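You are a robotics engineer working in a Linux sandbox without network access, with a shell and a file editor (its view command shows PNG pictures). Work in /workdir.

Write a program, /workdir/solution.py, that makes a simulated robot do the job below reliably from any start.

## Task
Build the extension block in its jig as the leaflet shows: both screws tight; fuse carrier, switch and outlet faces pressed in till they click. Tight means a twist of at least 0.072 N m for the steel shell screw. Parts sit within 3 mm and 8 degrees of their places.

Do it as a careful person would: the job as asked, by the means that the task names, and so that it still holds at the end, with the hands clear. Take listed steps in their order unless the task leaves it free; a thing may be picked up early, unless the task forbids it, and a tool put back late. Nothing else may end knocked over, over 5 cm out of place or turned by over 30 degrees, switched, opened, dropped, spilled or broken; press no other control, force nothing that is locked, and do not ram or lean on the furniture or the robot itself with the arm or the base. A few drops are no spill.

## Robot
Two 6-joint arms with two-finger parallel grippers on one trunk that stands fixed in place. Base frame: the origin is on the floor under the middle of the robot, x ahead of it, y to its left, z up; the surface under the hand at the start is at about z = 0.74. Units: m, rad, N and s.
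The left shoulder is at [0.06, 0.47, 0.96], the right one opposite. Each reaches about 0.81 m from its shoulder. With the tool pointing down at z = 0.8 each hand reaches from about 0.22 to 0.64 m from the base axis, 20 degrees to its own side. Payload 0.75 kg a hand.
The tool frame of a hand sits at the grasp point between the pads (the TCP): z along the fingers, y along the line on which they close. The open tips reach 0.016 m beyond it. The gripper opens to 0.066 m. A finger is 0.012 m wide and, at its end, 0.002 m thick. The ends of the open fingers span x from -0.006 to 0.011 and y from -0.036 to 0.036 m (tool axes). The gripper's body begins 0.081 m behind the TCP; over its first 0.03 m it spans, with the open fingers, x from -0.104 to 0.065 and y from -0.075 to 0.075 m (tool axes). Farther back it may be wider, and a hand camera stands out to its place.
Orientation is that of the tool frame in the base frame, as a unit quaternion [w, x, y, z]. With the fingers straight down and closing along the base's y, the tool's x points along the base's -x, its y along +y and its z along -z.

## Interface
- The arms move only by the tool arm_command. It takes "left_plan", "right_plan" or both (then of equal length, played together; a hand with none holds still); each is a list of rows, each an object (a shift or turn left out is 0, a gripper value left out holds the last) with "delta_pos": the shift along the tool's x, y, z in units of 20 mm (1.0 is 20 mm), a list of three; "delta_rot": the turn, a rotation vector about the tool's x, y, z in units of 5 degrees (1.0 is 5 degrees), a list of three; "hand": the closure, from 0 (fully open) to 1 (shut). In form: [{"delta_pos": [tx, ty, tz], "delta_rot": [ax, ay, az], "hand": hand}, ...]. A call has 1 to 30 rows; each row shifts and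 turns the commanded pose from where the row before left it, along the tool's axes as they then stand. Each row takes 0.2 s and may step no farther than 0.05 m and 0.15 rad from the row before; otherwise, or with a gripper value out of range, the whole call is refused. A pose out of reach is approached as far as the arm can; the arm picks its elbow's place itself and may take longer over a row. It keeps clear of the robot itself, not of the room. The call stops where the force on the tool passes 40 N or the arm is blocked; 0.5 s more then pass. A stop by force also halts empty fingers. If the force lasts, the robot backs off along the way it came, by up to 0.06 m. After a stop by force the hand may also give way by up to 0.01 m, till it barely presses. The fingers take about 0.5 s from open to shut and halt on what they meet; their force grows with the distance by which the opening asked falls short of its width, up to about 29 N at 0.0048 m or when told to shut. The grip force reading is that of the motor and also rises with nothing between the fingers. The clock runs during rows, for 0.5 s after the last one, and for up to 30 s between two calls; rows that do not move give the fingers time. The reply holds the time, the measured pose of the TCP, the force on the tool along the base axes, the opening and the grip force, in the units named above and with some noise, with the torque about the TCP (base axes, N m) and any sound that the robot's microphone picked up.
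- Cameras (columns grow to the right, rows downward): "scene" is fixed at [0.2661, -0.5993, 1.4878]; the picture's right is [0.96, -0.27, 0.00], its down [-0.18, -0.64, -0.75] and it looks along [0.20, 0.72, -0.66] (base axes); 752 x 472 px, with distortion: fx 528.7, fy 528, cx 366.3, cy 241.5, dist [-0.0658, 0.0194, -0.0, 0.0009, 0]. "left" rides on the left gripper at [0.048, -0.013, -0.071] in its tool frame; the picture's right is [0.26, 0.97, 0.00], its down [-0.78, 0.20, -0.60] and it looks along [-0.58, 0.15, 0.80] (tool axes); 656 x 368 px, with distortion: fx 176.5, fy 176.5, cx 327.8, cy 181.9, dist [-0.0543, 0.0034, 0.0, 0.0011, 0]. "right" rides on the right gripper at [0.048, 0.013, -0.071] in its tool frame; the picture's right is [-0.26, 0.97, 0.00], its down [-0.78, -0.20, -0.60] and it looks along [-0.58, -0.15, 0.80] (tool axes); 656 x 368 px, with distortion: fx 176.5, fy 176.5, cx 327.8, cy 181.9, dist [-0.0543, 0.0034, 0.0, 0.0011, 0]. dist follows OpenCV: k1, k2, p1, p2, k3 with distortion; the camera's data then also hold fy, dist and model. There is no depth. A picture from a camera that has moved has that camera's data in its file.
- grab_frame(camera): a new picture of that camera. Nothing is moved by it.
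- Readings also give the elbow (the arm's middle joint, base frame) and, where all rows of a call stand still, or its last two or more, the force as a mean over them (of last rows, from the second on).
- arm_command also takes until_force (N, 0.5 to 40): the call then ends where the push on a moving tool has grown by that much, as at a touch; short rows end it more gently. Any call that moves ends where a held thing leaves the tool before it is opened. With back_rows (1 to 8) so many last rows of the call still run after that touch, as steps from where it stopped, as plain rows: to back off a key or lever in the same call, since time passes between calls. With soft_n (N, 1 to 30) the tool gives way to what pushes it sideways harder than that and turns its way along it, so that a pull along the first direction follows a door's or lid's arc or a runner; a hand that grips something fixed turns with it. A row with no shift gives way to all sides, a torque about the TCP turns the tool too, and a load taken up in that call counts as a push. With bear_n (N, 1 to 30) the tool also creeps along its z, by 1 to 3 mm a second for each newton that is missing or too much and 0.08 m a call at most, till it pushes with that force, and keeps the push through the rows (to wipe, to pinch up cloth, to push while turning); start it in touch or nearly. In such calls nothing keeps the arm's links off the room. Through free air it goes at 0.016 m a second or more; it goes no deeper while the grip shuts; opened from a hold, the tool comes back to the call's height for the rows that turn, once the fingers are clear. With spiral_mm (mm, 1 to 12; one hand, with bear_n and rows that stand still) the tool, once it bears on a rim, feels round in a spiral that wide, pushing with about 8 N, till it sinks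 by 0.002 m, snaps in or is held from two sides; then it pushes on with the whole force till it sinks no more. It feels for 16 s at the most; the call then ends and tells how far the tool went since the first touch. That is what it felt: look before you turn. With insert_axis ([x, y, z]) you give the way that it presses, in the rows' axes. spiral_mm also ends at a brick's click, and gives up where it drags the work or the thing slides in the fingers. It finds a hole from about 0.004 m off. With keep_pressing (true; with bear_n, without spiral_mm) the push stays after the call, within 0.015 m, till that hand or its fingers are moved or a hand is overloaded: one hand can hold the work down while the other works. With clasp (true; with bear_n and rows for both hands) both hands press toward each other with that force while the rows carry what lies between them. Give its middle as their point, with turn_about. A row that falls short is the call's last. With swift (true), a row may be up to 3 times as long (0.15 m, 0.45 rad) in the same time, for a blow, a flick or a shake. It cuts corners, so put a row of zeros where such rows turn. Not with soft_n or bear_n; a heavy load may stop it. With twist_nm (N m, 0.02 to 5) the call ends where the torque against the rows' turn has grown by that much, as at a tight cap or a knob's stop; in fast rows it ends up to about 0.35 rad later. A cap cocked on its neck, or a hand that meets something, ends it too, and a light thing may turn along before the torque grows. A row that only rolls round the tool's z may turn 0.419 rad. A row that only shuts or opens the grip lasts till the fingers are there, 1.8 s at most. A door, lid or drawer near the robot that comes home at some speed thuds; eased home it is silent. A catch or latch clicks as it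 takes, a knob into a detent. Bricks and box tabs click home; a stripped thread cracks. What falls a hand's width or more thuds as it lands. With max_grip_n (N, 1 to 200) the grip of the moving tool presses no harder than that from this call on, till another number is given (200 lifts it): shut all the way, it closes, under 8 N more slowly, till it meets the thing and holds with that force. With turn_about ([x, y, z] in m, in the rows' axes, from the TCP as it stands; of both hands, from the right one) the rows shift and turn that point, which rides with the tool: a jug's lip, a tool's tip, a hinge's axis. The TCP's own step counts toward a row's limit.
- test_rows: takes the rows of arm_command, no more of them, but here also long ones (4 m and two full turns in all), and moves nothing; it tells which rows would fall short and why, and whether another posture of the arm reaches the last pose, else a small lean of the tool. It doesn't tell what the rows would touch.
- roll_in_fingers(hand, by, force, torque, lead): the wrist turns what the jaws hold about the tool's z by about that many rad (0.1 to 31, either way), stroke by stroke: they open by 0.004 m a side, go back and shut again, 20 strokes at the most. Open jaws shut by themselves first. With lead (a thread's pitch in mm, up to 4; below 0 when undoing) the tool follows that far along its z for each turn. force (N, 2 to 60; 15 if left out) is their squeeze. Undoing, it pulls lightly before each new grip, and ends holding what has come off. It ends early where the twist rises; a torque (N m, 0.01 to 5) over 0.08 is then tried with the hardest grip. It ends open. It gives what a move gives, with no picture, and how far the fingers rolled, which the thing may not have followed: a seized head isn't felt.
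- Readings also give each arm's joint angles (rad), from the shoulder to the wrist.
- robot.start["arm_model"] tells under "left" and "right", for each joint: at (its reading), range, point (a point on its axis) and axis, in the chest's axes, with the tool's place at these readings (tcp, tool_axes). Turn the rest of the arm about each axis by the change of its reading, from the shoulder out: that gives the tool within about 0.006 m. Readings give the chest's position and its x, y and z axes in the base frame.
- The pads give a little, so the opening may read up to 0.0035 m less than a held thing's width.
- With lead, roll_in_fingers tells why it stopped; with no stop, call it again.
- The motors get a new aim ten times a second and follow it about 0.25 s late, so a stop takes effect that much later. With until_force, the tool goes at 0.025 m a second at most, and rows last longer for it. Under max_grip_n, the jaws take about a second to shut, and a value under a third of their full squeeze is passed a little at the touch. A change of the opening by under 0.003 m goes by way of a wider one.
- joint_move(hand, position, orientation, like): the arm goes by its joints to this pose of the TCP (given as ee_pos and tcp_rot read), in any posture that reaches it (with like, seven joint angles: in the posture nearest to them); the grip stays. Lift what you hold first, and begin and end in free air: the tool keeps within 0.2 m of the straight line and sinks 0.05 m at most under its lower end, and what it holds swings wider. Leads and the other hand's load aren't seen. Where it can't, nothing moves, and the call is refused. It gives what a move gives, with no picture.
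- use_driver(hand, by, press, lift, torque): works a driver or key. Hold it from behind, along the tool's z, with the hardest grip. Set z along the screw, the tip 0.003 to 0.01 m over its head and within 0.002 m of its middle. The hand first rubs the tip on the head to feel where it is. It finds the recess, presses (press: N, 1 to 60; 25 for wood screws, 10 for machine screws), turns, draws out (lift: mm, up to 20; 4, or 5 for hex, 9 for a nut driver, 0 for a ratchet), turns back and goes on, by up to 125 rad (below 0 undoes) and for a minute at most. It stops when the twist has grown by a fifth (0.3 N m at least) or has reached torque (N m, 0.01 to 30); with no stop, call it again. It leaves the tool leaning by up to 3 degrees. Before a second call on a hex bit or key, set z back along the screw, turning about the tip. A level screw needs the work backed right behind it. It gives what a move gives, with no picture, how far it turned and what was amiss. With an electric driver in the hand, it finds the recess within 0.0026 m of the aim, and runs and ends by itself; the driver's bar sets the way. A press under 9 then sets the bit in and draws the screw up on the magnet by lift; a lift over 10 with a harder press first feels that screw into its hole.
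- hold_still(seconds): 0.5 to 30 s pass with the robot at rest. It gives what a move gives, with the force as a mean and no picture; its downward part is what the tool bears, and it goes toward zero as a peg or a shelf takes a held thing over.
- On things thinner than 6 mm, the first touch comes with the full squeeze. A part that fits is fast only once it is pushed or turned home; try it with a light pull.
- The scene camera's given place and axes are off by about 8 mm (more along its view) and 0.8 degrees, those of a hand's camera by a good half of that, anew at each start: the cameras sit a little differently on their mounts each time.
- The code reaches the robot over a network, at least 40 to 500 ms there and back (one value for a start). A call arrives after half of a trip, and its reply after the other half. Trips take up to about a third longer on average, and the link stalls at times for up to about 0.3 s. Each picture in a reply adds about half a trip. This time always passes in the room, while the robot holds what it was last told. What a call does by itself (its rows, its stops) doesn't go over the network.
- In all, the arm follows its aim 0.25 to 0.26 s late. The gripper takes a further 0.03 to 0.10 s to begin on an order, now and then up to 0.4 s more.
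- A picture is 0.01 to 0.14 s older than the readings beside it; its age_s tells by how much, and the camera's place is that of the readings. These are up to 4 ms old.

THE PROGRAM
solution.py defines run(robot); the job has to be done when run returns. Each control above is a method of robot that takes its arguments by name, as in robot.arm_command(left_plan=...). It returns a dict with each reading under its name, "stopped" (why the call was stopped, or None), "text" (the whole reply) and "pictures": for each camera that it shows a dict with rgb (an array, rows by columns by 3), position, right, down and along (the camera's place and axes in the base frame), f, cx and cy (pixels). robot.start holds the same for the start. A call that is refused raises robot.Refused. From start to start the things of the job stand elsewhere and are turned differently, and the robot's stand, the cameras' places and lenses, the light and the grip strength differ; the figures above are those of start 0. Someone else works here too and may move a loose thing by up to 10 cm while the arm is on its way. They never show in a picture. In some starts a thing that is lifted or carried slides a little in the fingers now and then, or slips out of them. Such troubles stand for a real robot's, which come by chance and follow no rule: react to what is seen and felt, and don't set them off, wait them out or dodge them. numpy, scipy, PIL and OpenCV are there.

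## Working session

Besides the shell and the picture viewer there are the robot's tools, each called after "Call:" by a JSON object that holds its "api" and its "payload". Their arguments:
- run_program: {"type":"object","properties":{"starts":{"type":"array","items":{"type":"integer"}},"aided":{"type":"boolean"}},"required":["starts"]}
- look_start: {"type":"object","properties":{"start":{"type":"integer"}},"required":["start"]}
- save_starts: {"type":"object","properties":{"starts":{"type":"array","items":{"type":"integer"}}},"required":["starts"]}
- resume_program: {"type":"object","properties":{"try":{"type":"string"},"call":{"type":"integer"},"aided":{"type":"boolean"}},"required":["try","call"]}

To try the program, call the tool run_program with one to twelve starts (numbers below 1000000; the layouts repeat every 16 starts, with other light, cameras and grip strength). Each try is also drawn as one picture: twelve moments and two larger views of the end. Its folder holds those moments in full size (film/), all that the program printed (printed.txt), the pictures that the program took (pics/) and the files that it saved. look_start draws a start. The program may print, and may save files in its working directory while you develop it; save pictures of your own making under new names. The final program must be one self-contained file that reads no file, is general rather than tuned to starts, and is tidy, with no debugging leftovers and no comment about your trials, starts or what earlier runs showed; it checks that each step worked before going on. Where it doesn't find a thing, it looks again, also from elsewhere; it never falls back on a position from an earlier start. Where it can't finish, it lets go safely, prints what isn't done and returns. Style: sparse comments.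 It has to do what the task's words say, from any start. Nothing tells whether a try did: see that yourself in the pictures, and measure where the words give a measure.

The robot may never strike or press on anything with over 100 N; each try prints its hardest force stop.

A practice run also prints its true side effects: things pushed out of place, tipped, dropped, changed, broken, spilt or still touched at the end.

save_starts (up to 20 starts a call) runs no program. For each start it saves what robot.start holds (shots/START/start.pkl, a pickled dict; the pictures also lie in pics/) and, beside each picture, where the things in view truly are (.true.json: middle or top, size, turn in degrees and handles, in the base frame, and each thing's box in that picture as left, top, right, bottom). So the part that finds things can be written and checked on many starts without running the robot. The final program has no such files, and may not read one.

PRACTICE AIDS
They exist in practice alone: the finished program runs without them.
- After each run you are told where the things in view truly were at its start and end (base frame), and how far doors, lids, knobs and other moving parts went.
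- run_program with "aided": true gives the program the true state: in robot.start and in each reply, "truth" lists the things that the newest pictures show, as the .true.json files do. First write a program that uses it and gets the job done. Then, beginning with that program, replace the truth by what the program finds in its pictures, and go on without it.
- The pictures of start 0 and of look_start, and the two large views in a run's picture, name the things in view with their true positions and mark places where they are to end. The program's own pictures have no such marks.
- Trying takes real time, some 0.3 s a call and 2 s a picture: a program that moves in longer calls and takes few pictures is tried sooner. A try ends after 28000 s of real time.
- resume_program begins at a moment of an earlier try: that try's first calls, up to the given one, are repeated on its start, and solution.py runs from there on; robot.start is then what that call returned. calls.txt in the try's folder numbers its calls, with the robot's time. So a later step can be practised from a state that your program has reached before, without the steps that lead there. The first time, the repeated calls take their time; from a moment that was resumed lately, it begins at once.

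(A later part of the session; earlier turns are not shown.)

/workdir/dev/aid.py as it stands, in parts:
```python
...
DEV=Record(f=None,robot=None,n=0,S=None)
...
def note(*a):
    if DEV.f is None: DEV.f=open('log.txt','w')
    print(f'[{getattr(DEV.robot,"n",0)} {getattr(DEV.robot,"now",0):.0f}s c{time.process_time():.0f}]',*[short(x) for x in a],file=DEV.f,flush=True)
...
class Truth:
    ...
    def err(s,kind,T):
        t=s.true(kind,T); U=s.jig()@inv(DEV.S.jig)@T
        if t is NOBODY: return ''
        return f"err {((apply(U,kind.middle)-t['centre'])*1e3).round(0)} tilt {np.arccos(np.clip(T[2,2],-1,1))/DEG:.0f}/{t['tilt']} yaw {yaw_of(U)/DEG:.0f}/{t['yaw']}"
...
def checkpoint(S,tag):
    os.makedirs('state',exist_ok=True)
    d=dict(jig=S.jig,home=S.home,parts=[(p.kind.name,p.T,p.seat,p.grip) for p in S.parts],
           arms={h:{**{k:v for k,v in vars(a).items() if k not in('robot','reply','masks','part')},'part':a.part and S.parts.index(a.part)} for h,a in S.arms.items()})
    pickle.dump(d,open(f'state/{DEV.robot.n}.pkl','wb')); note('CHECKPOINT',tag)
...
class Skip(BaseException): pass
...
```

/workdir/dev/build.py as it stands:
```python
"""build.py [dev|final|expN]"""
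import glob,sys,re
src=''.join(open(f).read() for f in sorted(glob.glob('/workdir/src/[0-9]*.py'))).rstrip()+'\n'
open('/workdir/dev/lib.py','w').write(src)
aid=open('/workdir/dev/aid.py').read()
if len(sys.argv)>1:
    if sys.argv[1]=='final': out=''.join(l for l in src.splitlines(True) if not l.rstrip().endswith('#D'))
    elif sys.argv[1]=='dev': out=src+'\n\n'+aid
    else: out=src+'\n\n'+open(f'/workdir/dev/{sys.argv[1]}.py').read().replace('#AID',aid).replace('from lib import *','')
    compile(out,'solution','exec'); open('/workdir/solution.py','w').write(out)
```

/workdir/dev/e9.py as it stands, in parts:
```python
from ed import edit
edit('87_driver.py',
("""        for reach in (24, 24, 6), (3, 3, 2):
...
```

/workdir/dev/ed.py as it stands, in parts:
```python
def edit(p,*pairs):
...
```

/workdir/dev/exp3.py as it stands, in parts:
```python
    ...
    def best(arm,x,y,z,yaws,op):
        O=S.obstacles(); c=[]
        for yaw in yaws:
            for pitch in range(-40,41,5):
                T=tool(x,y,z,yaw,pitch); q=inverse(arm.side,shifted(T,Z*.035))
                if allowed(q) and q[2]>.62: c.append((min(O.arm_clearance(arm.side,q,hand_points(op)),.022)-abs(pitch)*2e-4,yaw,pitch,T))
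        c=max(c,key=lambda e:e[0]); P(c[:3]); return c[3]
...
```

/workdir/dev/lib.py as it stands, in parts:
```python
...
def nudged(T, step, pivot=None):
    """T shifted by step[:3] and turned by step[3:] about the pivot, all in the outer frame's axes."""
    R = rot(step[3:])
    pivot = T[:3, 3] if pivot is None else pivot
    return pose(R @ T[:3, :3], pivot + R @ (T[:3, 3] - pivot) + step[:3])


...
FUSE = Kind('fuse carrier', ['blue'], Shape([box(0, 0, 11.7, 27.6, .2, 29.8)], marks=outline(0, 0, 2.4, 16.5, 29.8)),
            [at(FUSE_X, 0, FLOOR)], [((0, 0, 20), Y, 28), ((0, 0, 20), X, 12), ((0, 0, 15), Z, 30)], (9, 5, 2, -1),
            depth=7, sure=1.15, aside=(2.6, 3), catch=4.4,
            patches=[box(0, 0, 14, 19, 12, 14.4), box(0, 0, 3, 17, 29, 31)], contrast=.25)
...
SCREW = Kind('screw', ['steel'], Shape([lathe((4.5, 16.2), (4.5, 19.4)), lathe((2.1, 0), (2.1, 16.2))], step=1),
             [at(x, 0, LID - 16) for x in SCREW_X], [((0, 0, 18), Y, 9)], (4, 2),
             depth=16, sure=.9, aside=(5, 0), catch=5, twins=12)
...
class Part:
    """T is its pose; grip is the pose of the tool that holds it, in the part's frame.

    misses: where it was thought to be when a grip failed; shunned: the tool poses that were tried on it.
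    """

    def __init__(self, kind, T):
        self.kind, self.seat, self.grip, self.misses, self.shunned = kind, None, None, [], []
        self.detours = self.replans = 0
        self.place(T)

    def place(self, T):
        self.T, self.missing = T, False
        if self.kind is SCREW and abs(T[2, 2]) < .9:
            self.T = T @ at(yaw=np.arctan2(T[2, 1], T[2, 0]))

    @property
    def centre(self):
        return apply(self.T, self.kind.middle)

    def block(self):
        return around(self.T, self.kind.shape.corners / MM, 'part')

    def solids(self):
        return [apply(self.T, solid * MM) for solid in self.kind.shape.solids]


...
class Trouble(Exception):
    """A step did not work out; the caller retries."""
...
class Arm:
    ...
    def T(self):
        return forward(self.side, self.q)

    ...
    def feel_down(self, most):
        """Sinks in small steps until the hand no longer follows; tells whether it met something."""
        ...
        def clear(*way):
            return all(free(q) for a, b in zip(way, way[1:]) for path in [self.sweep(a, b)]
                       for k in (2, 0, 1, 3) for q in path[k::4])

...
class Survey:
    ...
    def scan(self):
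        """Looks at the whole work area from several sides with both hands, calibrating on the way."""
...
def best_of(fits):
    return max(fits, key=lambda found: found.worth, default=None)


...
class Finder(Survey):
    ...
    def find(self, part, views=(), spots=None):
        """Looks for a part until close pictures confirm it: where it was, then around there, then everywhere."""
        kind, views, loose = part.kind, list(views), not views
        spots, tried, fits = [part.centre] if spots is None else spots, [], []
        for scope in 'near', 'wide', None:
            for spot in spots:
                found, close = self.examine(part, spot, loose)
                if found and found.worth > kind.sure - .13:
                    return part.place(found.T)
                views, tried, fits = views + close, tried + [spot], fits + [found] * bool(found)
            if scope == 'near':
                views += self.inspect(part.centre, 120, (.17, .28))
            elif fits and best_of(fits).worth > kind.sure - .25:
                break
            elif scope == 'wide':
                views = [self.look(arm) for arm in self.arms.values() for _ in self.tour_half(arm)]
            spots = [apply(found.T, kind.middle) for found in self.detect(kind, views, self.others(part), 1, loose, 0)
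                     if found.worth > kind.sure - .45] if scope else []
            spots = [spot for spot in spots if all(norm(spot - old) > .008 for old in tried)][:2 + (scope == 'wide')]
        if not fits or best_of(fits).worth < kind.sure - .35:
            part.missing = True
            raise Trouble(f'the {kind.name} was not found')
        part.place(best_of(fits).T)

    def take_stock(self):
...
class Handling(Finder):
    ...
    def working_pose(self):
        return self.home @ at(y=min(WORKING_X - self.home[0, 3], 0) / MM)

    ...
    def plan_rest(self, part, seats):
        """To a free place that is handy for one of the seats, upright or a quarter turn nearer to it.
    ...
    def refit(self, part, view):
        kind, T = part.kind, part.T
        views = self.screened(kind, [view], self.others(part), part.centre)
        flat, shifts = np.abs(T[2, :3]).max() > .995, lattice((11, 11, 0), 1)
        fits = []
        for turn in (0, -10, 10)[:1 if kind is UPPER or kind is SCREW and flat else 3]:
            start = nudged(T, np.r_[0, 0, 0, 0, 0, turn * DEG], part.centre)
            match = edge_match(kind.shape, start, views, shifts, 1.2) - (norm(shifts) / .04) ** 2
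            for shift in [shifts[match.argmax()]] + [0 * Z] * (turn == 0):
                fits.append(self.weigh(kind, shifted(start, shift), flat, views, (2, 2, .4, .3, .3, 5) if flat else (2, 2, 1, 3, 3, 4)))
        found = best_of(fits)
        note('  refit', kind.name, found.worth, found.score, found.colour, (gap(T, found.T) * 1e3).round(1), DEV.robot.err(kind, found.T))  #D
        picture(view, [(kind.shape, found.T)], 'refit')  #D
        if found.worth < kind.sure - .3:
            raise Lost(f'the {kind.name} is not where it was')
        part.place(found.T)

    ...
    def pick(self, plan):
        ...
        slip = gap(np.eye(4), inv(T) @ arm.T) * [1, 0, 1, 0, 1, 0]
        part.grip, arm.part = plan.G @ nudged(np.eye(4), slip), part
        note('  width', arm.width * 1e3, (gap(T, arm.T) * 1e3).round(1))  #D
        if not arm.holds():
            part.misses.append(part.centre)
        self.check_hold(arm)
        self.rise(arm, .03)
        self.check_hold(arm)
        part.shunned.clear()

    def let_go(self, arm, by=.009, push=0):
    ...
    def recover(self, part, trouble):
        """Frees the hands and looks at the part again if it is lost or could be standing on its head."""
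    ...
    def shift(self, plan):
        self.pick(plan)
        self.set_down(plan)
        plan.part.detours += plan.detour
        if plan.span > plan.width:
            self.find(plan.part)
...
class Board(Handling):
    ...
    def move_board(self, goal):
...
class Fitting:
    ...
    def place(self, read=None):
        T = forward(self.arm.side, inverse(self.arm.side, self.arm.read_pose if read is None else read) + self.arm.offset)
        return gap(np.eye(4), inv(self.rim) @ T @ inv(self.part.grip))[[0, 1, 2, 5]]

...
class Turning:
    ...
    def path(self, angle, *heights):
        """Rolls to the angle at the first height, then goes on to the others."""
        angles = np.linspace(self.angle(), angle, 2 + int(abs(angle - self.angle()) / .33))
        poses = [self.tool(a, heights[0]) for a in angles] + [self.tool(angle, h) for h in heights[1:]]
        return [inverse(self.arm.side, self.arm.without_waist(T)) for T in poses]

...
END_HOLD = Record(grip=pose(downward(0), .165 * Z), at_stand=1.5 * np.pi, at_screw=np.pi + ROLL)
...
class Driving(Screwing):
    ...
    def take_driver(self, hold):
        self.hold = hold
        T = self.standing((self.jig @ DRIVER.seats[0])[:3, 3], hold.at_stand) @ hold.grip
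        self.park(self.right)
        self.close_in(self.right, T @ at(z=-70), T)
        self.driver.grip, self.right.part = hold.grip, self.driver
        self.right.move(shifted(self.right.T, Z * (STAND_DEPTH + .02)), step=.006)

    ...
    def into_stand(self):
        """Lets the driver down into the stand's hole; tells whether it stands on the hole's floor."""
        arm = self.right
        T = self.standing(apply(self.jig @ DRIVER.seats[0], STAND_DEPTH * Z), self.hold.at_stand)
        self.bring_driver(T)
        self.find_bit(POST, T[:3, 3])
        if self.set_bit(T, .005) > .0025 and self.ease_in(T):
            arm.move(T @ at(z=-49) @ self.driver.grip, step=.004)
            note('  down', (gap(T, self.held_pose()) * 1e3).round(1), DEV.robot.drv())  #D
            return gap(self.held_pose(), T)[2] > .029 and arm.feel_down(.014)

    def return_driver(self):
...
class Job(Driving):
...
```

```bash
cd /workdir/dev; PYTHONPATH=. python3 - <<'E'
from ed import edit
edit('87_driver.py',('arm.feel_down(.014)','arm.feel_down(.024)'))
E
python3 build.py final; cp ../solution.py final_D.py; rm -rf ../src_D; cp -r ../src ../src_D
PYTHONPATH=. python3 - <<'E'
from ed import edit
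edit('55_finding.py',
('''        """Looks for a part until close pictures confirm it: where it was, then around there, then everywhere."""
''','''        """Looks for a part until close pictures confirm it: where it was, then around there, then everywhere.

        A screw in shade is faint: the next search for it begins at the likeliest spot and asks for less.
        """
'''),
('''        if not fits or best_of(fits).worth < kind.sure - .35:
            part.missing = True
            raise Trouble(f'the {kind.name} was not found')
        part.place(best_of(fits).T)
''','''        best, faint = best_of(fits), kind is SCREW and not part.handled
        accepted = best and best.worth > kind.sure - .35 - .2 * (faint and part.missing)
        if accepted or best and faint:
            part.place(best.T)
        if not accepted:
            part.missing = True
            raise Trouble(f'the {kind.name} was not found')
        part.least = min(part.least, best.worth - .05)
'''))
edit('15_parts.py',
('''shunned: the tool poses that were tried on it.
''','''shunned: the tool poses that were tried on it.
    least: the worth of a fit below which the part counts as gone.
'''),
('''        self.detours = self.replans = 0
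''','''        self.detours = self.replans = 0
        self.least, self.handled = kind.sure - .3, False
'''))
edit('60_handling.py',
('if found.worth < kind.sure - .3:','if found.worth < part.least:'),
('''        part.shunned.clear()
''','''        part.shunned, part.handled = [], True
'''))
E
END=$(date -d '21:09:30' +%s)
cat > exp41.py <<E
from lib import *
#AID
_get=Truth.__getattr__
def capped(s,name):
    if DEV.f is not None and max(time.time(),os.path.getmtime('log.txt'))>$END: raise Skip()
    return _get(s,name)
Truth.__getattr__=capped
def run(robot):
    robot=Truth(Rec(robot)); S=DEV.S=Job(robot); note('clock',time.time()-$END)
    try:
        S.scan(); S.take_stock(); checkpoint(S,'stock'); note('clock',time.time()-$END)
        fuse=[p for p in S.parts if p.kind is FUSE][0]
        def upright(p):
            for _ in range(7):
                try:
                    if p.missing: S.find(p)
                    S.shift(S.plan_rest(p,p.kind.seats))
                    note('SHIFTED',p.kind.name,DEV.robot.err(p.kind,p.T))
                    if p.T[2,2]>.9: return
                except Trouble as t: S.recover(p,t)
        if fuse.T[2,2]<.9:
            fuse.T=nudged(fuse.T,np.r_[0,0,0,0,0,np.pi-1e-6],fuse.centre)
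            upright(fuse); S.recover(fuse,Trouble('test')); note('AFTER fuse',DEV.robot.err(FUSE,fuse.T))
            if fuse.T[2,2]<.9: upright(fuse)
            S.recover(fuse,Trouble('test')); note('AFTER fuse',DEV.robot.err(FUSE,fuse.T))
        for p in S.parts:
            if p.kind is SCREW and (p.missing or p.T[2,2]<.9): upright(p)
        S.move_board(S.working_pose()); checkpoint(S,'near')
        S.take_driver(END_HOLD); S.return_driver()
    except Skip: note('CAP')
    except Exception: note(traceback.format_exc())
E
python3 build.py exp41; timeout 12 python3 dry.py 3; grep -E "SHIFTED|AFTER|Trace|Error|clock" /tmp/dry3/log.txt | head -8
```

```text
[0 0s c1] clock -667.86
[45 78s c3] clock -666.09
[68 111s c4] SHIFTED fuse carrier err [ 201. -164.   13.] tilt 88/90 yaw 141/-92.0
[90 139s c4] SHIFTED fuse carrier err [ 216. -119.   21.] tilt 0/90 yaw -30/-92.0
[97 156s c4] AFTER fuse err [ 216. -119.   21.] tilt 0/90 yaw -30/-92.0
[103 165s c5] AFTER fuse err [ 216. -119.   21.] tilt 0/90 yaw -30/-92.0
```

Call:
{"api": "run_program", "payload": {"starts": [105,121,99,109,115], "aided": true}}

```text
start 105: the program ran to its end; ended at 697 s after 268 calls; force stops 0; side effects: none; picture: runs/034_start105/film.png
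truly, at the start (base frame, m): grey cord sleeve middle [0.615, -0.184, 0.762], turned -44.0 degrees; upper block shell middle [0.443, 0.045, 0.759], turned -90.0 degrees; brass contact strip middle [0.59, 0.25, 0.761], turned -90.0 degrees; brass contact strip middle [0.55, 0.25, 0.761], turned -90.0 degrees; blue fuse carrier middle [0.408, -0.087, 0.767], turned 81.0 degrees; black mains switch middle [0.361, 0.033, 0.756], turned -1.0 degrees; steel shell screw middle [0.59, -0.135, 0.762], turned 170.0 degrees; steel shell screw middle [0.575, -0.228, 0.743], turned 103.0 degrees; pink outlet face middle [0.468, 0.292, 0.758], turned 35.0 degrees; pink outlet face middle [0.328, 0.161, 0.746], turned -34.0 degrees; pink outlet face middle [0.31, 0.052, 0.746], turned 170.0 degrees; cross screwdriver middle [0.444, -0.192, 0.858], turned 92.0 degrees; extension block work board middle [0.505, 0.045, 0.775], turned -90.0 degrees; panda eye middle [0.478, 0.405, 0.761], turned -90.0 degrees; lower block shell middle [0.55, 0.045, 0.765], turned -90.0 degrees; pink panda nose middle [0.478, 0.46, 0.761], turned -90.0 degrees
truly, at the end (base frame, m): upper block shell middle [0.443, 0.045, 0.759], turned -90.0 degrees; blue fuse carrier middle [0.408, -0.087, 0.767], turned 81.0 degrees; black mains switch middle [0.361, 0.033, 0.756], turned -1.0 degrees; pink outlet face middle [0.468, 0.292, 0.758], turned 35.0 degrees; pink outlet face middle [0.328, 0.161, 0.746], turned -34.0 degrees; pink outlet face middle [0.31, 0.052, 0.746], turned 170.0 degrees; white panda face middle [0.555, 0.45, 0.76], turned -90.0 degrees; extension block work board middle [0.505, 0.045, 0.775], turned -90.0 degrees; lower block shell middle [0.55, 0.045, 0.765], turned -90.0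 degrees; night light work board middle [0.5, 0.595, 0.759], turned -90.0 degrees; grey dimmer module middle [0.45, -0.43, 0.77], turned -90.0 degrees; cream switch module middle [0.45, -0.375, 0.768], turned -90.0 degrees; extension block leaflet middle [0.787, 0.075, 0.873], turned -87.0 degrees; cross screwdriver middle [0.444, -0.192, 0.858], turned 92.0 degrees; white socket module middle [0.45, -0.32, 0.765], turned -90.0 degrees; red switch rocker middle [0.445, -0.63, 0.757], turned -90.0 degrees

start 121: the program ran to its end; ended at 684 s after 269 calls; force stops 0; side effects: none; picture: runs/034_start121/film.png
truly, at the start (base frame, m): grey cord sleeve middle [0.615, -0.184, 0.762], turned -44.0 degrees; upper block shell middle [0.443, 0.045, 0.759], turned -90.0 degrees; brass contact strip middle [0.59, 0.25, 0.761], turned -90.0 degrees; brass contact strip middle [0.55, 0.25, 0.761], turned -90.0 degrees; blue fuse carrier middle [0.408, -0.087, 0.767], turned 81.0 degrees; black mains switch middle [0.361, 0.033, 0.756], turned -1.0 degrees; steel shell screw middle [0.59, -0.135, 0.762], turned 170.0 degrees; steel shell screw middle [0.575, -0.228, 0.743], turned 103.0 degrees; pink outlet face middle [0.468, 0.292, 0.758], turned 35.0 degrees; pink outlet face middle [0.328, 0.161, 0.746], turned -34.0 degrees; pink outlet face middle [0.31, 0.052, 0.746], turned 170.0 degrees; cross screwdriver middle [0.444, -0.192, 0.858], turned 92.0 degrees; extension block work board middle [0.505, 0.045, 0.775], turned -90.0 degrees; lower block shell middle [0.55, 0.045, 0.765], turned -90.0 degrees; panda eye middle [0.478, 0.405, 0.761], turned -90.0 degrees; pink panda nose middle [0.478, 0.46, 0.761], turned -90.0 degrees
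truly, at the end (base frame, m): grey cord sleeve middle [0.615, -0.184, 0.762], turned -44.0 degrees; upper block shell middle [0.443, 0.045, 0.759], turned -90.0 degrees; brass contact strip middle [0.59, 0.25, 0.761], turned -90.0 degrees; brass contact strip middle [0.55, 0.25, 0.761], turned -90.0 degrees; blue fuse carrier middle [0.408, -0.087, 0.767], turned 81.0 degrees; black mains switch middle [0.361, 0.033, 0.756], turned -1.0 degrees; steel shell screw middle [0.59, -0.135, 0.762], turned 170.0 degrees; steel shell screw middle [0.575, -0.228, 0.743], turned 103.0 degrees; pink outlet face middle [0.468, 0.292, 0.758], turned 35.0 degrees; pink outlet face middle [0.328, 0.161, 0.746], turned -34.0 degrees; pink outlet face middle [0.31, 0.052, 0.746], turned 170.0 degrees; cross screwdriver middle [0.574, -0.289, 0.858], turned 92.0 degrees; cross screwdriver middle [0.444, -0.192, 0.858], turned 92.0 degrees; lower block shell middle [0.55, 0.045, 0.765], turned -90.0 degrees; extension block work board middle [0.505, 0.045, 0.775], turned -90.0 degrees; white socket module middle [0.45, -0.32, 0.765], turned -90.0 degrees

start 99: the program ran to its end; ended at 733 s after 345 calls; force stops 0; side effects: block face is still touched; block face does not stay where it was left; picture: runs/034_start99/film.png
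truly, at the start (base frame, m): grey cord sleeve middle [0.675, -0.192, 0.762], turned -57.0 degrees; upper block shell middle [0.493, -0.055, 0.759], turned -90.0 degrees; brass contact strip middle [0.64, 0.15, 0.761], turned -90.0 degrees; brass contact strip middle [0.6, 0.15, 0.761], turned -90.0 degrees; blue fuse carrier middle [0.414, -0.116, 0.746], turned -92.0 degrees; black mains switch middle [0.667, -0.343, 0.75], turned -156.0 degrees; steel shell screw middle [0.53, -0.301, 0.762], turned 67.0 degrees; steel shell screw middle [0.457, -0.27, 0.762], turned 163.0 degrees; pink outlet face middle [0.353, 0.114, 0.746], turned -1.0 degrees; pink outlet face middle [0.507, 0.117, 0.758], turned -113.0 degrees; pink outlet face middle [0.375, -0.018, 0.746], turned -129.0 degrees; cross screwdriver middle [0.494, -0.292, 0.858], turned 92.0 degrees; extension block work board middle [0.555, -0.055, 0.775], turned -90.0 degrees; cross screwdriver middle [0.624, -0.389, 0.858], turned 92.0 degrees; white socket module middle [0.5, -0.42, 0.765], turned -90.0 degrees; panda eye middle [0.528, 0.305, 0.761], turned -90.0 degrees
truly, at the end (base frame, m): upper block shell middle [0.493, -0.055, 0.759], turned -90.0 degrees; brass contact strip middle [0.64, 0.15, 0.761], turned -90.0 degrees; brass contact strip middle [0.6, 0.15, 0.761], turned -90.0 degrees; blue fuse carrier middle [0.633, -0.235, 0.767], turned 150.0 degrees; black mains switch middle [0.667, -0.343, 0.75], turned -156.0 degrees; steel shell screw middle [0.53, -0.301, 0.762], turned 67.0 degrees; steel shell screw middle [0.457, -0.27, 0.762], turned 163.0 degrees; pink outlet face middle [0.509, 0.171, 0.758], turned -90.0 degrees; pink outlet face middle [0.507, 0.117, 0.758],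 turned -113.0 degrees; pink outlet face middle [0.584, -0.296, 0.779], turned -90.0 degrees; cross screwdriver middle [0.493, -0.292, 0.858], turned 77.0 degrees; cross screwdriver middle [0.624, -0.389, 0.858], turned 92.0 degrees; white socket module middle [0.5, -0.42, 0.765], turned -90.0 degrees; grey module frame middle [0.617, -0.495, 0.758], turned -90.0 degrees; extension block work board middle [0.555, -0.055, 0.775], turned -90.0 degrees; lower block shell middle [0.6, -0.055, 0.765], turned -90.0 degrees

start 109: the program ran to its end; ended at 676 s after 488 calls; force stops 0; side effects: none; picture: runs/034_start109/film.png
truly, at the start (base frame, m): grey cord sleeve middle [0.507, -0.176, 0.762], turned 93.0 degrees; upper block shell middle [0.443, 0.045, 0.759], turned -90.0 degrees; brass contact strip middle [0.59, 0.25, 0.761], turned -90.0 degrees; brass contact strip middle [0.55, 0.25, 0.761], turned -90.0 degrees; blue fuse carrier middle [0.363, -0.185, 0.746], turned 94.0 degrees; black mains switch middle [0.589, -0.215, 0.768], turned -109.0 degrees; steel shell screw middle [0.343, -0.077, 0.75], turned 87.0 degrees; pink outlet face middle [0.614, 0.103, 0.758], turned 11.0 degrees; pink outlet face middle [0.365, 0.128, 0.752], turned 96.0 degrees; pink outlet face middle [0.293, 0.236, 0.746], turned 0.0 degrees; cross screwdriver middle [0.444, -0.192, 0.858], turned 92.0 degrees; extension block work board middle [0.505, 0.045, 0.775], turned -90.0 degrees; lower block shell middle [0.55, 0.045, 0.765], turned -90.0 degrees; cross screwdriver middle [0.574, -0.289, 0.858], turned 92.0 degrees; white socket module middle [0.45, -0.32, 0.765], turned -90.0 degrees; panda eye middle [0.478, 0.405, 0.761], turned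 -90.0 degrees
truly, at the end (base frame, m): grey cord sleeve middle [0.507, -0.176, 0.762], turned 93.0 degrees; upper block shell middle [0.443, 0.045, 0.759], turned -90.0 degrees; brass contact strip middle [0.59, 0.25, 0.761], turned -90.0 degrees; brass contact strip middle [0.55, 0.25, 0.761], turned -90.0 degrees; blue fuse carrier middle [0.58, -0.164, 0.758], turned 159.0 degrees; black mains switch middle [0.589, -0.215, 0.768], turned -109.0 degrees; steel shell screw middle [0.343, -0.077, 0.75], turned 87.0 degrees; pink outlet face middle [0.614, 0.103, 0.758], turned 11.0 degrees; pink outlet face middle [0.443, 0.258, 0.758], turned 90.0 degrees; pink outlet face middle [0.444, 0.195, 0.758], turned -90.0 degrees; cross screwdriver middle [0.444, -0.192, 0.858], turned 91.0 degrees; extension block work board middle [0.505, 0.045, 0.775], turned -90.0 degrees; lower block shell middle [0.55, 0.045, 0.765], turned -90.0 degrees; white socket module middle [0.45, -0.32, 0.765], turned -90.0 degrees; cream switch module middle [0.45, -0.375, 0.768], turned -90.0 degrees; cross screwdriver middle [0.574, -0.289, 0.858], turned 92.0 degrees

start 115: the program ran to its end; ended at 678 s after 451 calls; force stops 0; side effects: block face is still touched; picture: runs/034_start115/film.png
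truly, at the start (base frame, m): grey cord sleeve middle [0.675, -0.192, 0.762], turned -57.0 degrees; upper block shell middle [0.493, -0.055, 0.759], turned -90.0 degrees; brass contact strip middle [0.64, 0.15, 0.761], turned -90.0 degrees; brass contact strip middle [0.6, 0.15, 0.761], turned -90.0 degrees; blue fuse carrier middle [0.414, -0.116, 0.746], turned -92.0 degrees; black mains switch middle [0.667, -0.343, 0.75], turned -156.0 degrees; steel shell screw middle [0.53, -0.301, 0.762], turned 67.0 degrees; steel shell screw middle [0.457, -0.27, 0.762], turned 163.0 degrees; pink outlet face middle [0.353, 0.114, 0.746], turned -1.0 degrees; pink outlet face middle [0.507, 0.117, 0.758], turned -113.0 degrees; pink outlet face middle [0.375, -0.018, 0.746], turned -129.0 degrees; cross screwdriver middle [0.494, -0.292, 0.858], turned 92.0 degrees; cross screwdriver middle [0.624, -0.389, 0.858], turned 92.0 degrees; white socket module middle [0.5, -0.42, 0.765], turned -90.0 degrees; extension block work board middle [0.555, -0.055, 0.775], turned -90.0 degrees; cream switch module middle [0.5, -0.475, 0.768], turned -90.0 degrees
truly, at the end (base frame, m): grey cord sleeve middle [0.675, -0.192, 0.762], turned -57.0 degrees; upper block shell middle [0.493, -0.055, 0.759], turned -90.0 degrees; brass contact strip middle [0.64, 0.15, 0.761], turned -90.0 degrees; brass contact strip middle [0.6, 0.15, 0.761], turned -90.0 degrees; blue fuse carrier middle [0.635, -0.235, 0.767], turned 150.0 degrees; black mains switch middle [0.667, -0.343, 0.75], turned -156.0 degrees; steel shell screw middle [0.53, -0.301, 0.762], turned 67.0 degrees; steel shell screw middle [0.457, -0.27, 0.762], turned 163.0 degrees; pink outlet face middle [0.47, 0.112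, 0.784], turned -102.0 degrees; pink outlet face middle [0.507, 0.117, 0.758], turned -113.0 degrees; pink outlet face middle [0.511, 0.169, 0.758], turned -90.0 degrees; extension block work board middle [0.555, -0.055, 0.775], turned -90.0 degrees; panda eye middle [0.528, 0.305, 0.761], turned -90.0 degrees; lower block shell middle [0.6, -0.055, 0.765], turned -90.0 degrees; black panda ear middle [0.474, 0.385, 0.763], turned -90.0 degrees; panda eye middle [0.528, 0.415, 0.761], turned -90.0 degrees
```

```bash
cd /workdir; cp dev/final_D.py solution.py; cd runs; for s in 105 121; do echo "## $s"; grep -E "screw|TROUBLE|Trace|Error" 034_start$s/log.txt | cut -c1-150; done; for s in 99 109 115; do echo "## $s"; grep -E "find fuse|stock fuse|SHIFTED|AFTER|TROUBLE|Trace|Error" 034_start$s/log.txt | cut -c1-150; done
```

```text
## 105
[35 83s c28] stock screw (1.1, True) err [-0.  0. -0.] tilt 0/0 yaw -40/170.0
[35 83s c28] stock screw (0.6, True) err [-274.  165.  -19.] tilt 82/0 yaw -176/170.0
[49 140s c31]   find screw (0.16, 0.14, 0.2) err [-266.  166.  -12.] tilt 180/0 yaw -90/170.0
[55 153s c32]   find screw (-0.02, 0.1, 0.14) err [-261.  200.  -12.] tilt 0/0 yaw 30/170.0
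[61 167s c33]   find screw (0.33, 0.19, 0.24) err [-212.  141.  -12.] tilt 180/0 yaw 47/170.0
[104 275s c46]   find screw (0.57, 0.2, 0.3) err [ 6. -0.  7.] tilt 0/81 yaw 15/103.0
[110 285s c48]   find screw (0.54, 0.21, 0.29) err [ 6. -1.  7.] tilt 0/81 yaw 15/103.0
[117 303s c49]   find screw (0.28, 0.23, 0.26) err [ 4. -1.  6.] tilt 168/81 yaw -75/103.0
[162 412s c60]   find screw (0.27, 0.23, 0.24) err [7. 1. 7.] tilt 13/81 yaw -103/103.0
[169 430s c61]   find screw None None
[169 430s c61] TROUBLE the screw was not found
[178 460s c62]   find screw (0.61, 0.37, 0.26) err [-0.  1.  2.] tilt 82/81 yaw -18/103.0
[184 476s c64]   find screw (0.51, 0.36, 0.24) err [-0.  1.  1.] tilt 81/81 yaw -17/103.0
[199 527s c68]   find screw (-0.37, 0.16, 0.02) err [-127.  446.    8.] tilt 82/0 yaw 25/170.0
[205 538s c68]   find screw None None
[241 618s c77]   find screw (0.2, 0.18, 0.2) err [-267.  167.  -11.] tilt 180/0 yaw -58/170.0
[241 618s c78] TROUBLE no way to grip the screw
[248 638s c80]   find screw (0.4, 0.15, 0.26) err [6. 0. 8.] tilt 0/81 yaw 62/103.0
[264 690s c84]   find screw (0.01, 0.17, 0.18) err [-239.  297.   -7.] tilt 117/0 yaw -38/170.0
## 121
[35 83s c25] stock screw (1.05, True) err [-1.  0. -0.] tilt 0/0 yaw 15/170.0
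[35 83s c25] stock screw False err [-147.  180.   -0.] tilt 0/0 yaw -90/170.0
[42 116s c26]   find screw (0.04, 0.15, 0.19) err [-127.  176.   -4.] tilt 57/0 yaw -2/170.0
[84 214s c38]   find screw (0.89, 0.52, 0.32) err [-0.  1.  1.] tilt 81/81 yaw -17/103.0
[84 214s c40] TROUBLE no way to grip the screw
[91 231s c41]   find screw (0.86, 0.51, 0.39) err [-0.  1.  1.] tilt 81/81 yaw -16/103.0
[91 231s c43] TROUBLE no way to grip the screw
[97 244s c45]   find screw (0.75, 0.54, 0.32) err [-1.  1.  1.] tilt 81/81 yaw -17/103.0
[103 259s c47]   find screw (0.77, 0.53, 0.36) err [-1.  1.  1.] tilt 81/81 yaw -17/103.0
[110 276s c52] TROUBLE no way to grip the screw
[116 294s c53]   find screw (0.68, 0.55, 0.32) err [-0.  1.  1.] tilt 81/81 yaw -16/103.0
[122 303s c55]   find screw (0.67, 0.52, 0.34) err [-0.  1.  1.] tilt 81/81 yaw -17/103.0
[137 347s c59]   find screw None None
[137 347s c60] TROUBLE no way to grip the screw
[144 370s c62]   find screw (0.63, 0.37, 0.4) err [ 4. -0.  8.] tilt 160/81 yaw -29/103.0
[151 392s c63]   find screw (0.6, 0.24, 0.33) err [6. 1. 7.] tilt 180/81 yaw -106/103.0
[166 437s c68]   find screw (-0.3, 0.18, 0.03) err [-46. 415.   8.] tilt 0/0 yaw 111/170.0
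[172 449s c69]   find screw None None
[204 518s c78] TROUBLE no way to grip the screw
[210 541s c80]   find screw (0.5, 0.52, 0.28) err [-0.  1.  1.] tilt 81/81 yaw -16/103.0
[225 589s c87]   find screw (0.65, 0.54, 0.41) err [-1.  1.  1.] tilt 81/81 yaw -17/103.0
[231 601s c88]   find screw (0.59, 0.51, 0.35) err [-0.  1.  1.] tilt 81/81 yaw -17/103.0
[239 626s c90]   find screw None None
[269 684s c98] TROUBLE no way to grip the screw
## 99
[34 83s c13] stock fuse carrier (1.32, True) err [ 1. -0. -0.] tilt 90/90 yaw -142/-92.0
[41 126s c32]   find fuse carrier (1.28, 0.37, 0.86) err [ 0. -0. -1.] tilt 90/90 yaw 2/-92.0
[83 218s c38] SHIFTED fuse carrier err [ 0. -2. -0.] tilt 90/90 yaw -147/-62.0
[107 254s c39] SHIFTED fuse carrier err [ 1. -1. -0.] tilt 90/90 yaw -147/-61.0
[132 289s c39] SHIFTED fuse carrier err [ 0. -1. -0.] tilt 90/90 yaw -146/-60.0
[163 348s c41]   find fuse carrier (1.36, 0.55, 0.82) err [0. 0. 0.] tilt 90/90 yaw 51/18.0
[163 348s c41] SHIFTED fuse carrier err [0. 0. 0.] tilt 90/90 yaw 51/18.0
[189 397s c42] SHIFTED fuse carrier err [-2.  0. -0.] tilt 90/90 yaw 21/-11.0
[214 433s c42] SHIFTED fuse carrier err [-1. -0. -0.] tilt 90/90 yaw 22/-11.0
[239 479s c43] SHIFTED fuse carrier err [-2.  0. -0.] tilt 90/90 yaw -68/-102.0
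[239 479s c43] TROUBLE test
[246 500s c44]   find fuse carrier (1.32, 0.53, 0.8) err [ 0.  0. -1.] tilt 90/90 yaw 36/-102.0
[246 500s c44] AFTER fuse err [ 0.  0. -1.] tilt 90/90 yaw 36/-102.0
[274 566s c44] SHIFTED fuse carrier err [-1.  1. -0.] tilt 0/0 yaw -30/150.0
[274 566s c44] TROUBLE test
[282 592s c45]   find fuse carrier (1.46, 0.51, 0.89) err [-0.  0. -0.] tilt 0/0 yaw 150/150.0
[282 592s c46] AFTER fuse err [-0.  0. -0.] tilt 0/0 yaw 150/150.0
[293 618s c47] TROUBLE the fingers did not get around the outlet face
## 109
[35 71s c12] stock fuse carrier (1.38, True) err [0. 1. 0.] tilt 90/90 yaw -32/94.0
[50 130s c26]   find fuse carrier (1.42, 0.52, 0.88) err [ 1.  1. -0.] tilt 90/90 yaw -69/94.0
[84 194s c30] SHIFTED fuse carrier err [ 1.  3. -0.] tilt 90/90 yaw 172/153.0
[111 229s c31] SHIFTED fuse carrier err [ 0.  1. -0.] tilt 90/90 yaw 172/155.0
[135 254s c32] SHIFTED fuse carrier err [-1. -1. -0.] tilt 90/90 yaw 173/154.0
[163 283s c33] SHIFTED fuse carrier err [-1.  0. -0.] tilt 90/90 yaw 173/155.0
[189 310s c34] SHIFTED fuse carrier err [-1. -0. -0.] tilt 90/90 yaw 174/155.0
[214 336s c34] SHIFTED fuse carrier err [-1.  0. -0.] tilt 90/90 yaw 174/156.0
[240 364s c35] SHIFTED fuse carrier err [-0. -1. -0.] tilt 90/90 yaw 175/156.0
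[240 364s c35] TROUBLE test
[247 376s c36]   find fuse carrier (1.39, 0.49, 0.84) err [-0. -0.  0.] tilt 90/90 yaw -32/156.0
[247 376s c36] AFTER fuse err [-0. -0.  0.] tilt 90/90 yaw -32/156.0
[272 406s c37] SHIFTED fuse carrier err [ 1.  0. -0.] tilt 90/90 yaw -31/156.0
[296 432s c38] SHIFTED fuse carrier err [-0. -1. -0.] tilt 90/90 yaw -31/156.0
[320 457s c39] SHIFTED fuse carrier err [-0. -1. -0.] tilt 90/90 yaw -30/156.0
[344 484s c40] SHIFTED fuse carrier err [ 0.  0. -0.] tilt 90/90 yaw -30/158.0
[370 511s c40] SHIFTED fuse carrier err [-1. -0. -0.] tilt 90/90 yaw -29/158.0
[394 537s c41] SHIFTED fuse carrier err [-2. -1. -0.] tilt 90/90 yaw -28/159.0
[419 564s c42] SHIFTED fuse carrier err [ 0.  0. -0.] tilt 90/90 yaw -28/159.0
[419 564s c42] TROUBLE test
[427 585s c43]   find fuse carrier (1.36, 0.49, 0.84) err [ 0. -0. -0.] tilt 90/90 yaw -28/159.0
[427 585s c43] AFTER fuse err [ 0. -0. -0.] tilt 90/90 yaw -28/159.0
## 115
[34 78s c13] stock fuse carrier (1.48, True) err [ 0.  0. -0.] tilt 90/90 yaw -79/-92.0
[41 108s c24]   find fuse carrier (1.3, 0.42, 0.85) err [ 1. -0. -1.] tilt 90/90 yaw -34/-92.0
[73 157s c27] SHIFTED fuse carrier err [-0.  0. -0.] tilt 90/90 yaw 176/-60.0
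[98 184s c27] SHIFTED fuse carrier err [ 2.  0. -0.] tilt 90/90 yaw 177/-60.0
[135 264s c30]   find fuse carrier (1.37, 0.55, 0.85) err [-0. -0.  0.] tilt 89/90 yaw -73/42.0
[135 264s c30] SHIFTED fuse carrier err [-0. -0.  0.] tilt 89/90 yaw -73/42.0
[163 302s c31] SHIFTED fuse carrier err [-2. -2.  0.] tilt 89/90 yaw -73/43.0
[189 329s c31] SHIFTED fuse carrier err [-1.  1.  0.] tilt 89/90 yaw -72/43.0
[215 355s c32] SHIFTED fuse carrier err [-0. -1.  0.] tilt 89/90 yaw -72/42.0
[240 381s c33] SHIFTED fuse carrier err [1. 0. 0.] tilt 89/90 yaw -71/44.0
[240 381s c33] TROUBLE test
[248 404s c34]   find fuse carrier (1.4, 0.52, 0.83) err [-1.  1.  0.] tilt 90/90 yaw -78/44.0
[248 404s c34] AFTER fuse err [-1.  1.  0.] tilt 90/90 yaw -78/44.0
[274 439s c34] SHIFTED fuse carrier err [ 1. -1. -0.] tilt 90/90 yaw -107/14.0
[299 465s c35] SHIFTED fuse carrier err [-2. -2. -0.] tilt 90/90 yaw -107/16.0
[324 491s c36] SHIFTED fuse carrier err [ 1. -1. -0.] tilt 90/90 yaw -106/16.0
[349 516s c36] SHIFTED fuse carrier err [-2. -1. -0.] tilt 90/90 yaw -106/17.0
[379 555s c38]   find fuse carrier (1.33, 0.48, 0.87) err [0. 0. 0.] tilt 90/90 yaw -59/-33.0
[379 555s c38] SHIFTED fuse carrier err [0. 0. 0.] tilt 90/90 yaw -59/-33.0
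[407 606s c38] SHIFTED fuse carrier err [-3. -0. -0.] tilt 0/0 yaw -30/150.0
[407 606s c38] TROUBLE test
[414 618s c39]   find fuse carrier (1.46, 0.51, 0.91) err [-0.  0.  0.] tilt 0/0 yaw 150/150.0
[414 618s c39] AFTER fuse err [-0.  0.  0.] tilt 0/0 yaw 150/150.0
```

```bash
cd /workdir/dev; python3 build.py final; (timeout 90 python3 dry.py 0 & timeout 90 python3 dry.py 9 & wait); cd ..; diff dev/final_C.py solution.py; grep -n -E "note\(|DEV|#D|open\(|pickle|checkpoint|truth" solution.py; python3 -m pyflakes solution.py 2>&1 | head -3
```

```text
Not done: tighten screw, tighten screw
9 cpu 36 time 1781 calls 1006 pics 134
Not done: tighten screw, tighten screw
0 cpu 37 time 1964 calls 1119 pics 150
404a405
>     least: the worth of a fit below which the part counts as gone.
409a411
>         self.least, self.handled = kind.sure - .3, False
1537c1539,1542
<         """Looks for a part until close pictures confirm it: where it was, then around there, then everywhere."""
---
>         """Looks for a part until close pictures confirm it: where it was, then around there, then everywhere.
> 
>         A screw in shade is faint: the next search for it begins at the likeliest spot and asks for less.
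>         """
1555c1560,1564
<         if not fits or best_of(fits).worth < kind.sure - .35:
---
>         best, faint = best_of(fits), kind is SCREW and not part.handled
>         accepted = best and best.worth > kind.sure - .35 - .2 * (faint and part.missing)
>         if accepted or best and faint:
>             part.place(best.T)
>         if not accepted:
1558c1567
<         part.place(best_of(fits).T)
---
>         part.least = min(part.least, best.worth - .05)
1775c1784
<         if found.worth < kind.sure - .3:
---
>         if found.worth < part.least:
1840c1849
<         part.shunned.clear()
---
>         part.shunned, part.handled = [], True
1891a1901
>         """Frees the hands and looks at the part again if it is lost or could be standing on its head."""
1894c1904,1905
<         if (self.free_hands() or isinstance(trouble, Lost)) and part:
---
>         lost = self.free_hands() or isinstance(trouble, Lost)
>         if part and (lost or part.kind.patches):
2623a2635,2647
>     def ease_in(self, T):
>         """The shaft can catch on the hole's rim with the bit inside; it is then eased up and tried a little aside."""
>         arm, grip = self.right, self.driver.grip
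>         for k in range(9):
>             aside = shifted(T, level(2.4 * (k - 1) - np.pi / 2) * .0018 * (k > 0))
>             if k:
>                 arm.move(aside @ at(z=-3.5) @ grip, step=.003)
>             arm.move(aside @ at(z=-12) @ grip, step=.004)
>             depth = gap(self.held_pose(), T)[2]
>             if not .0025 < depth < .0088:
>                 break
>         return depth > .0072
> 
2630,2635c2654,2656
<         if self.set_bit(T, .005) > .0025:
<             for depth in 12, 49:
<                 arm.move(T @ at(z=-depth) @ self.driver.grip, step=.004)
<                 if gap(self.held_pose(), T)[2] < .6 * depth * MM:
<                     return False
<             return arm.feel_down(.014)
---
>         if self.set_bit(T, .005) > .0025 and self.ease_in(T):
>             arm.move(T @ at(z=-49) @ self.driver.grip, step=.004)
>             return gap(self.held_pose(), T)[2] > .029 and arm.feel_down(.024)
python3.13: No module named pyflakes
```

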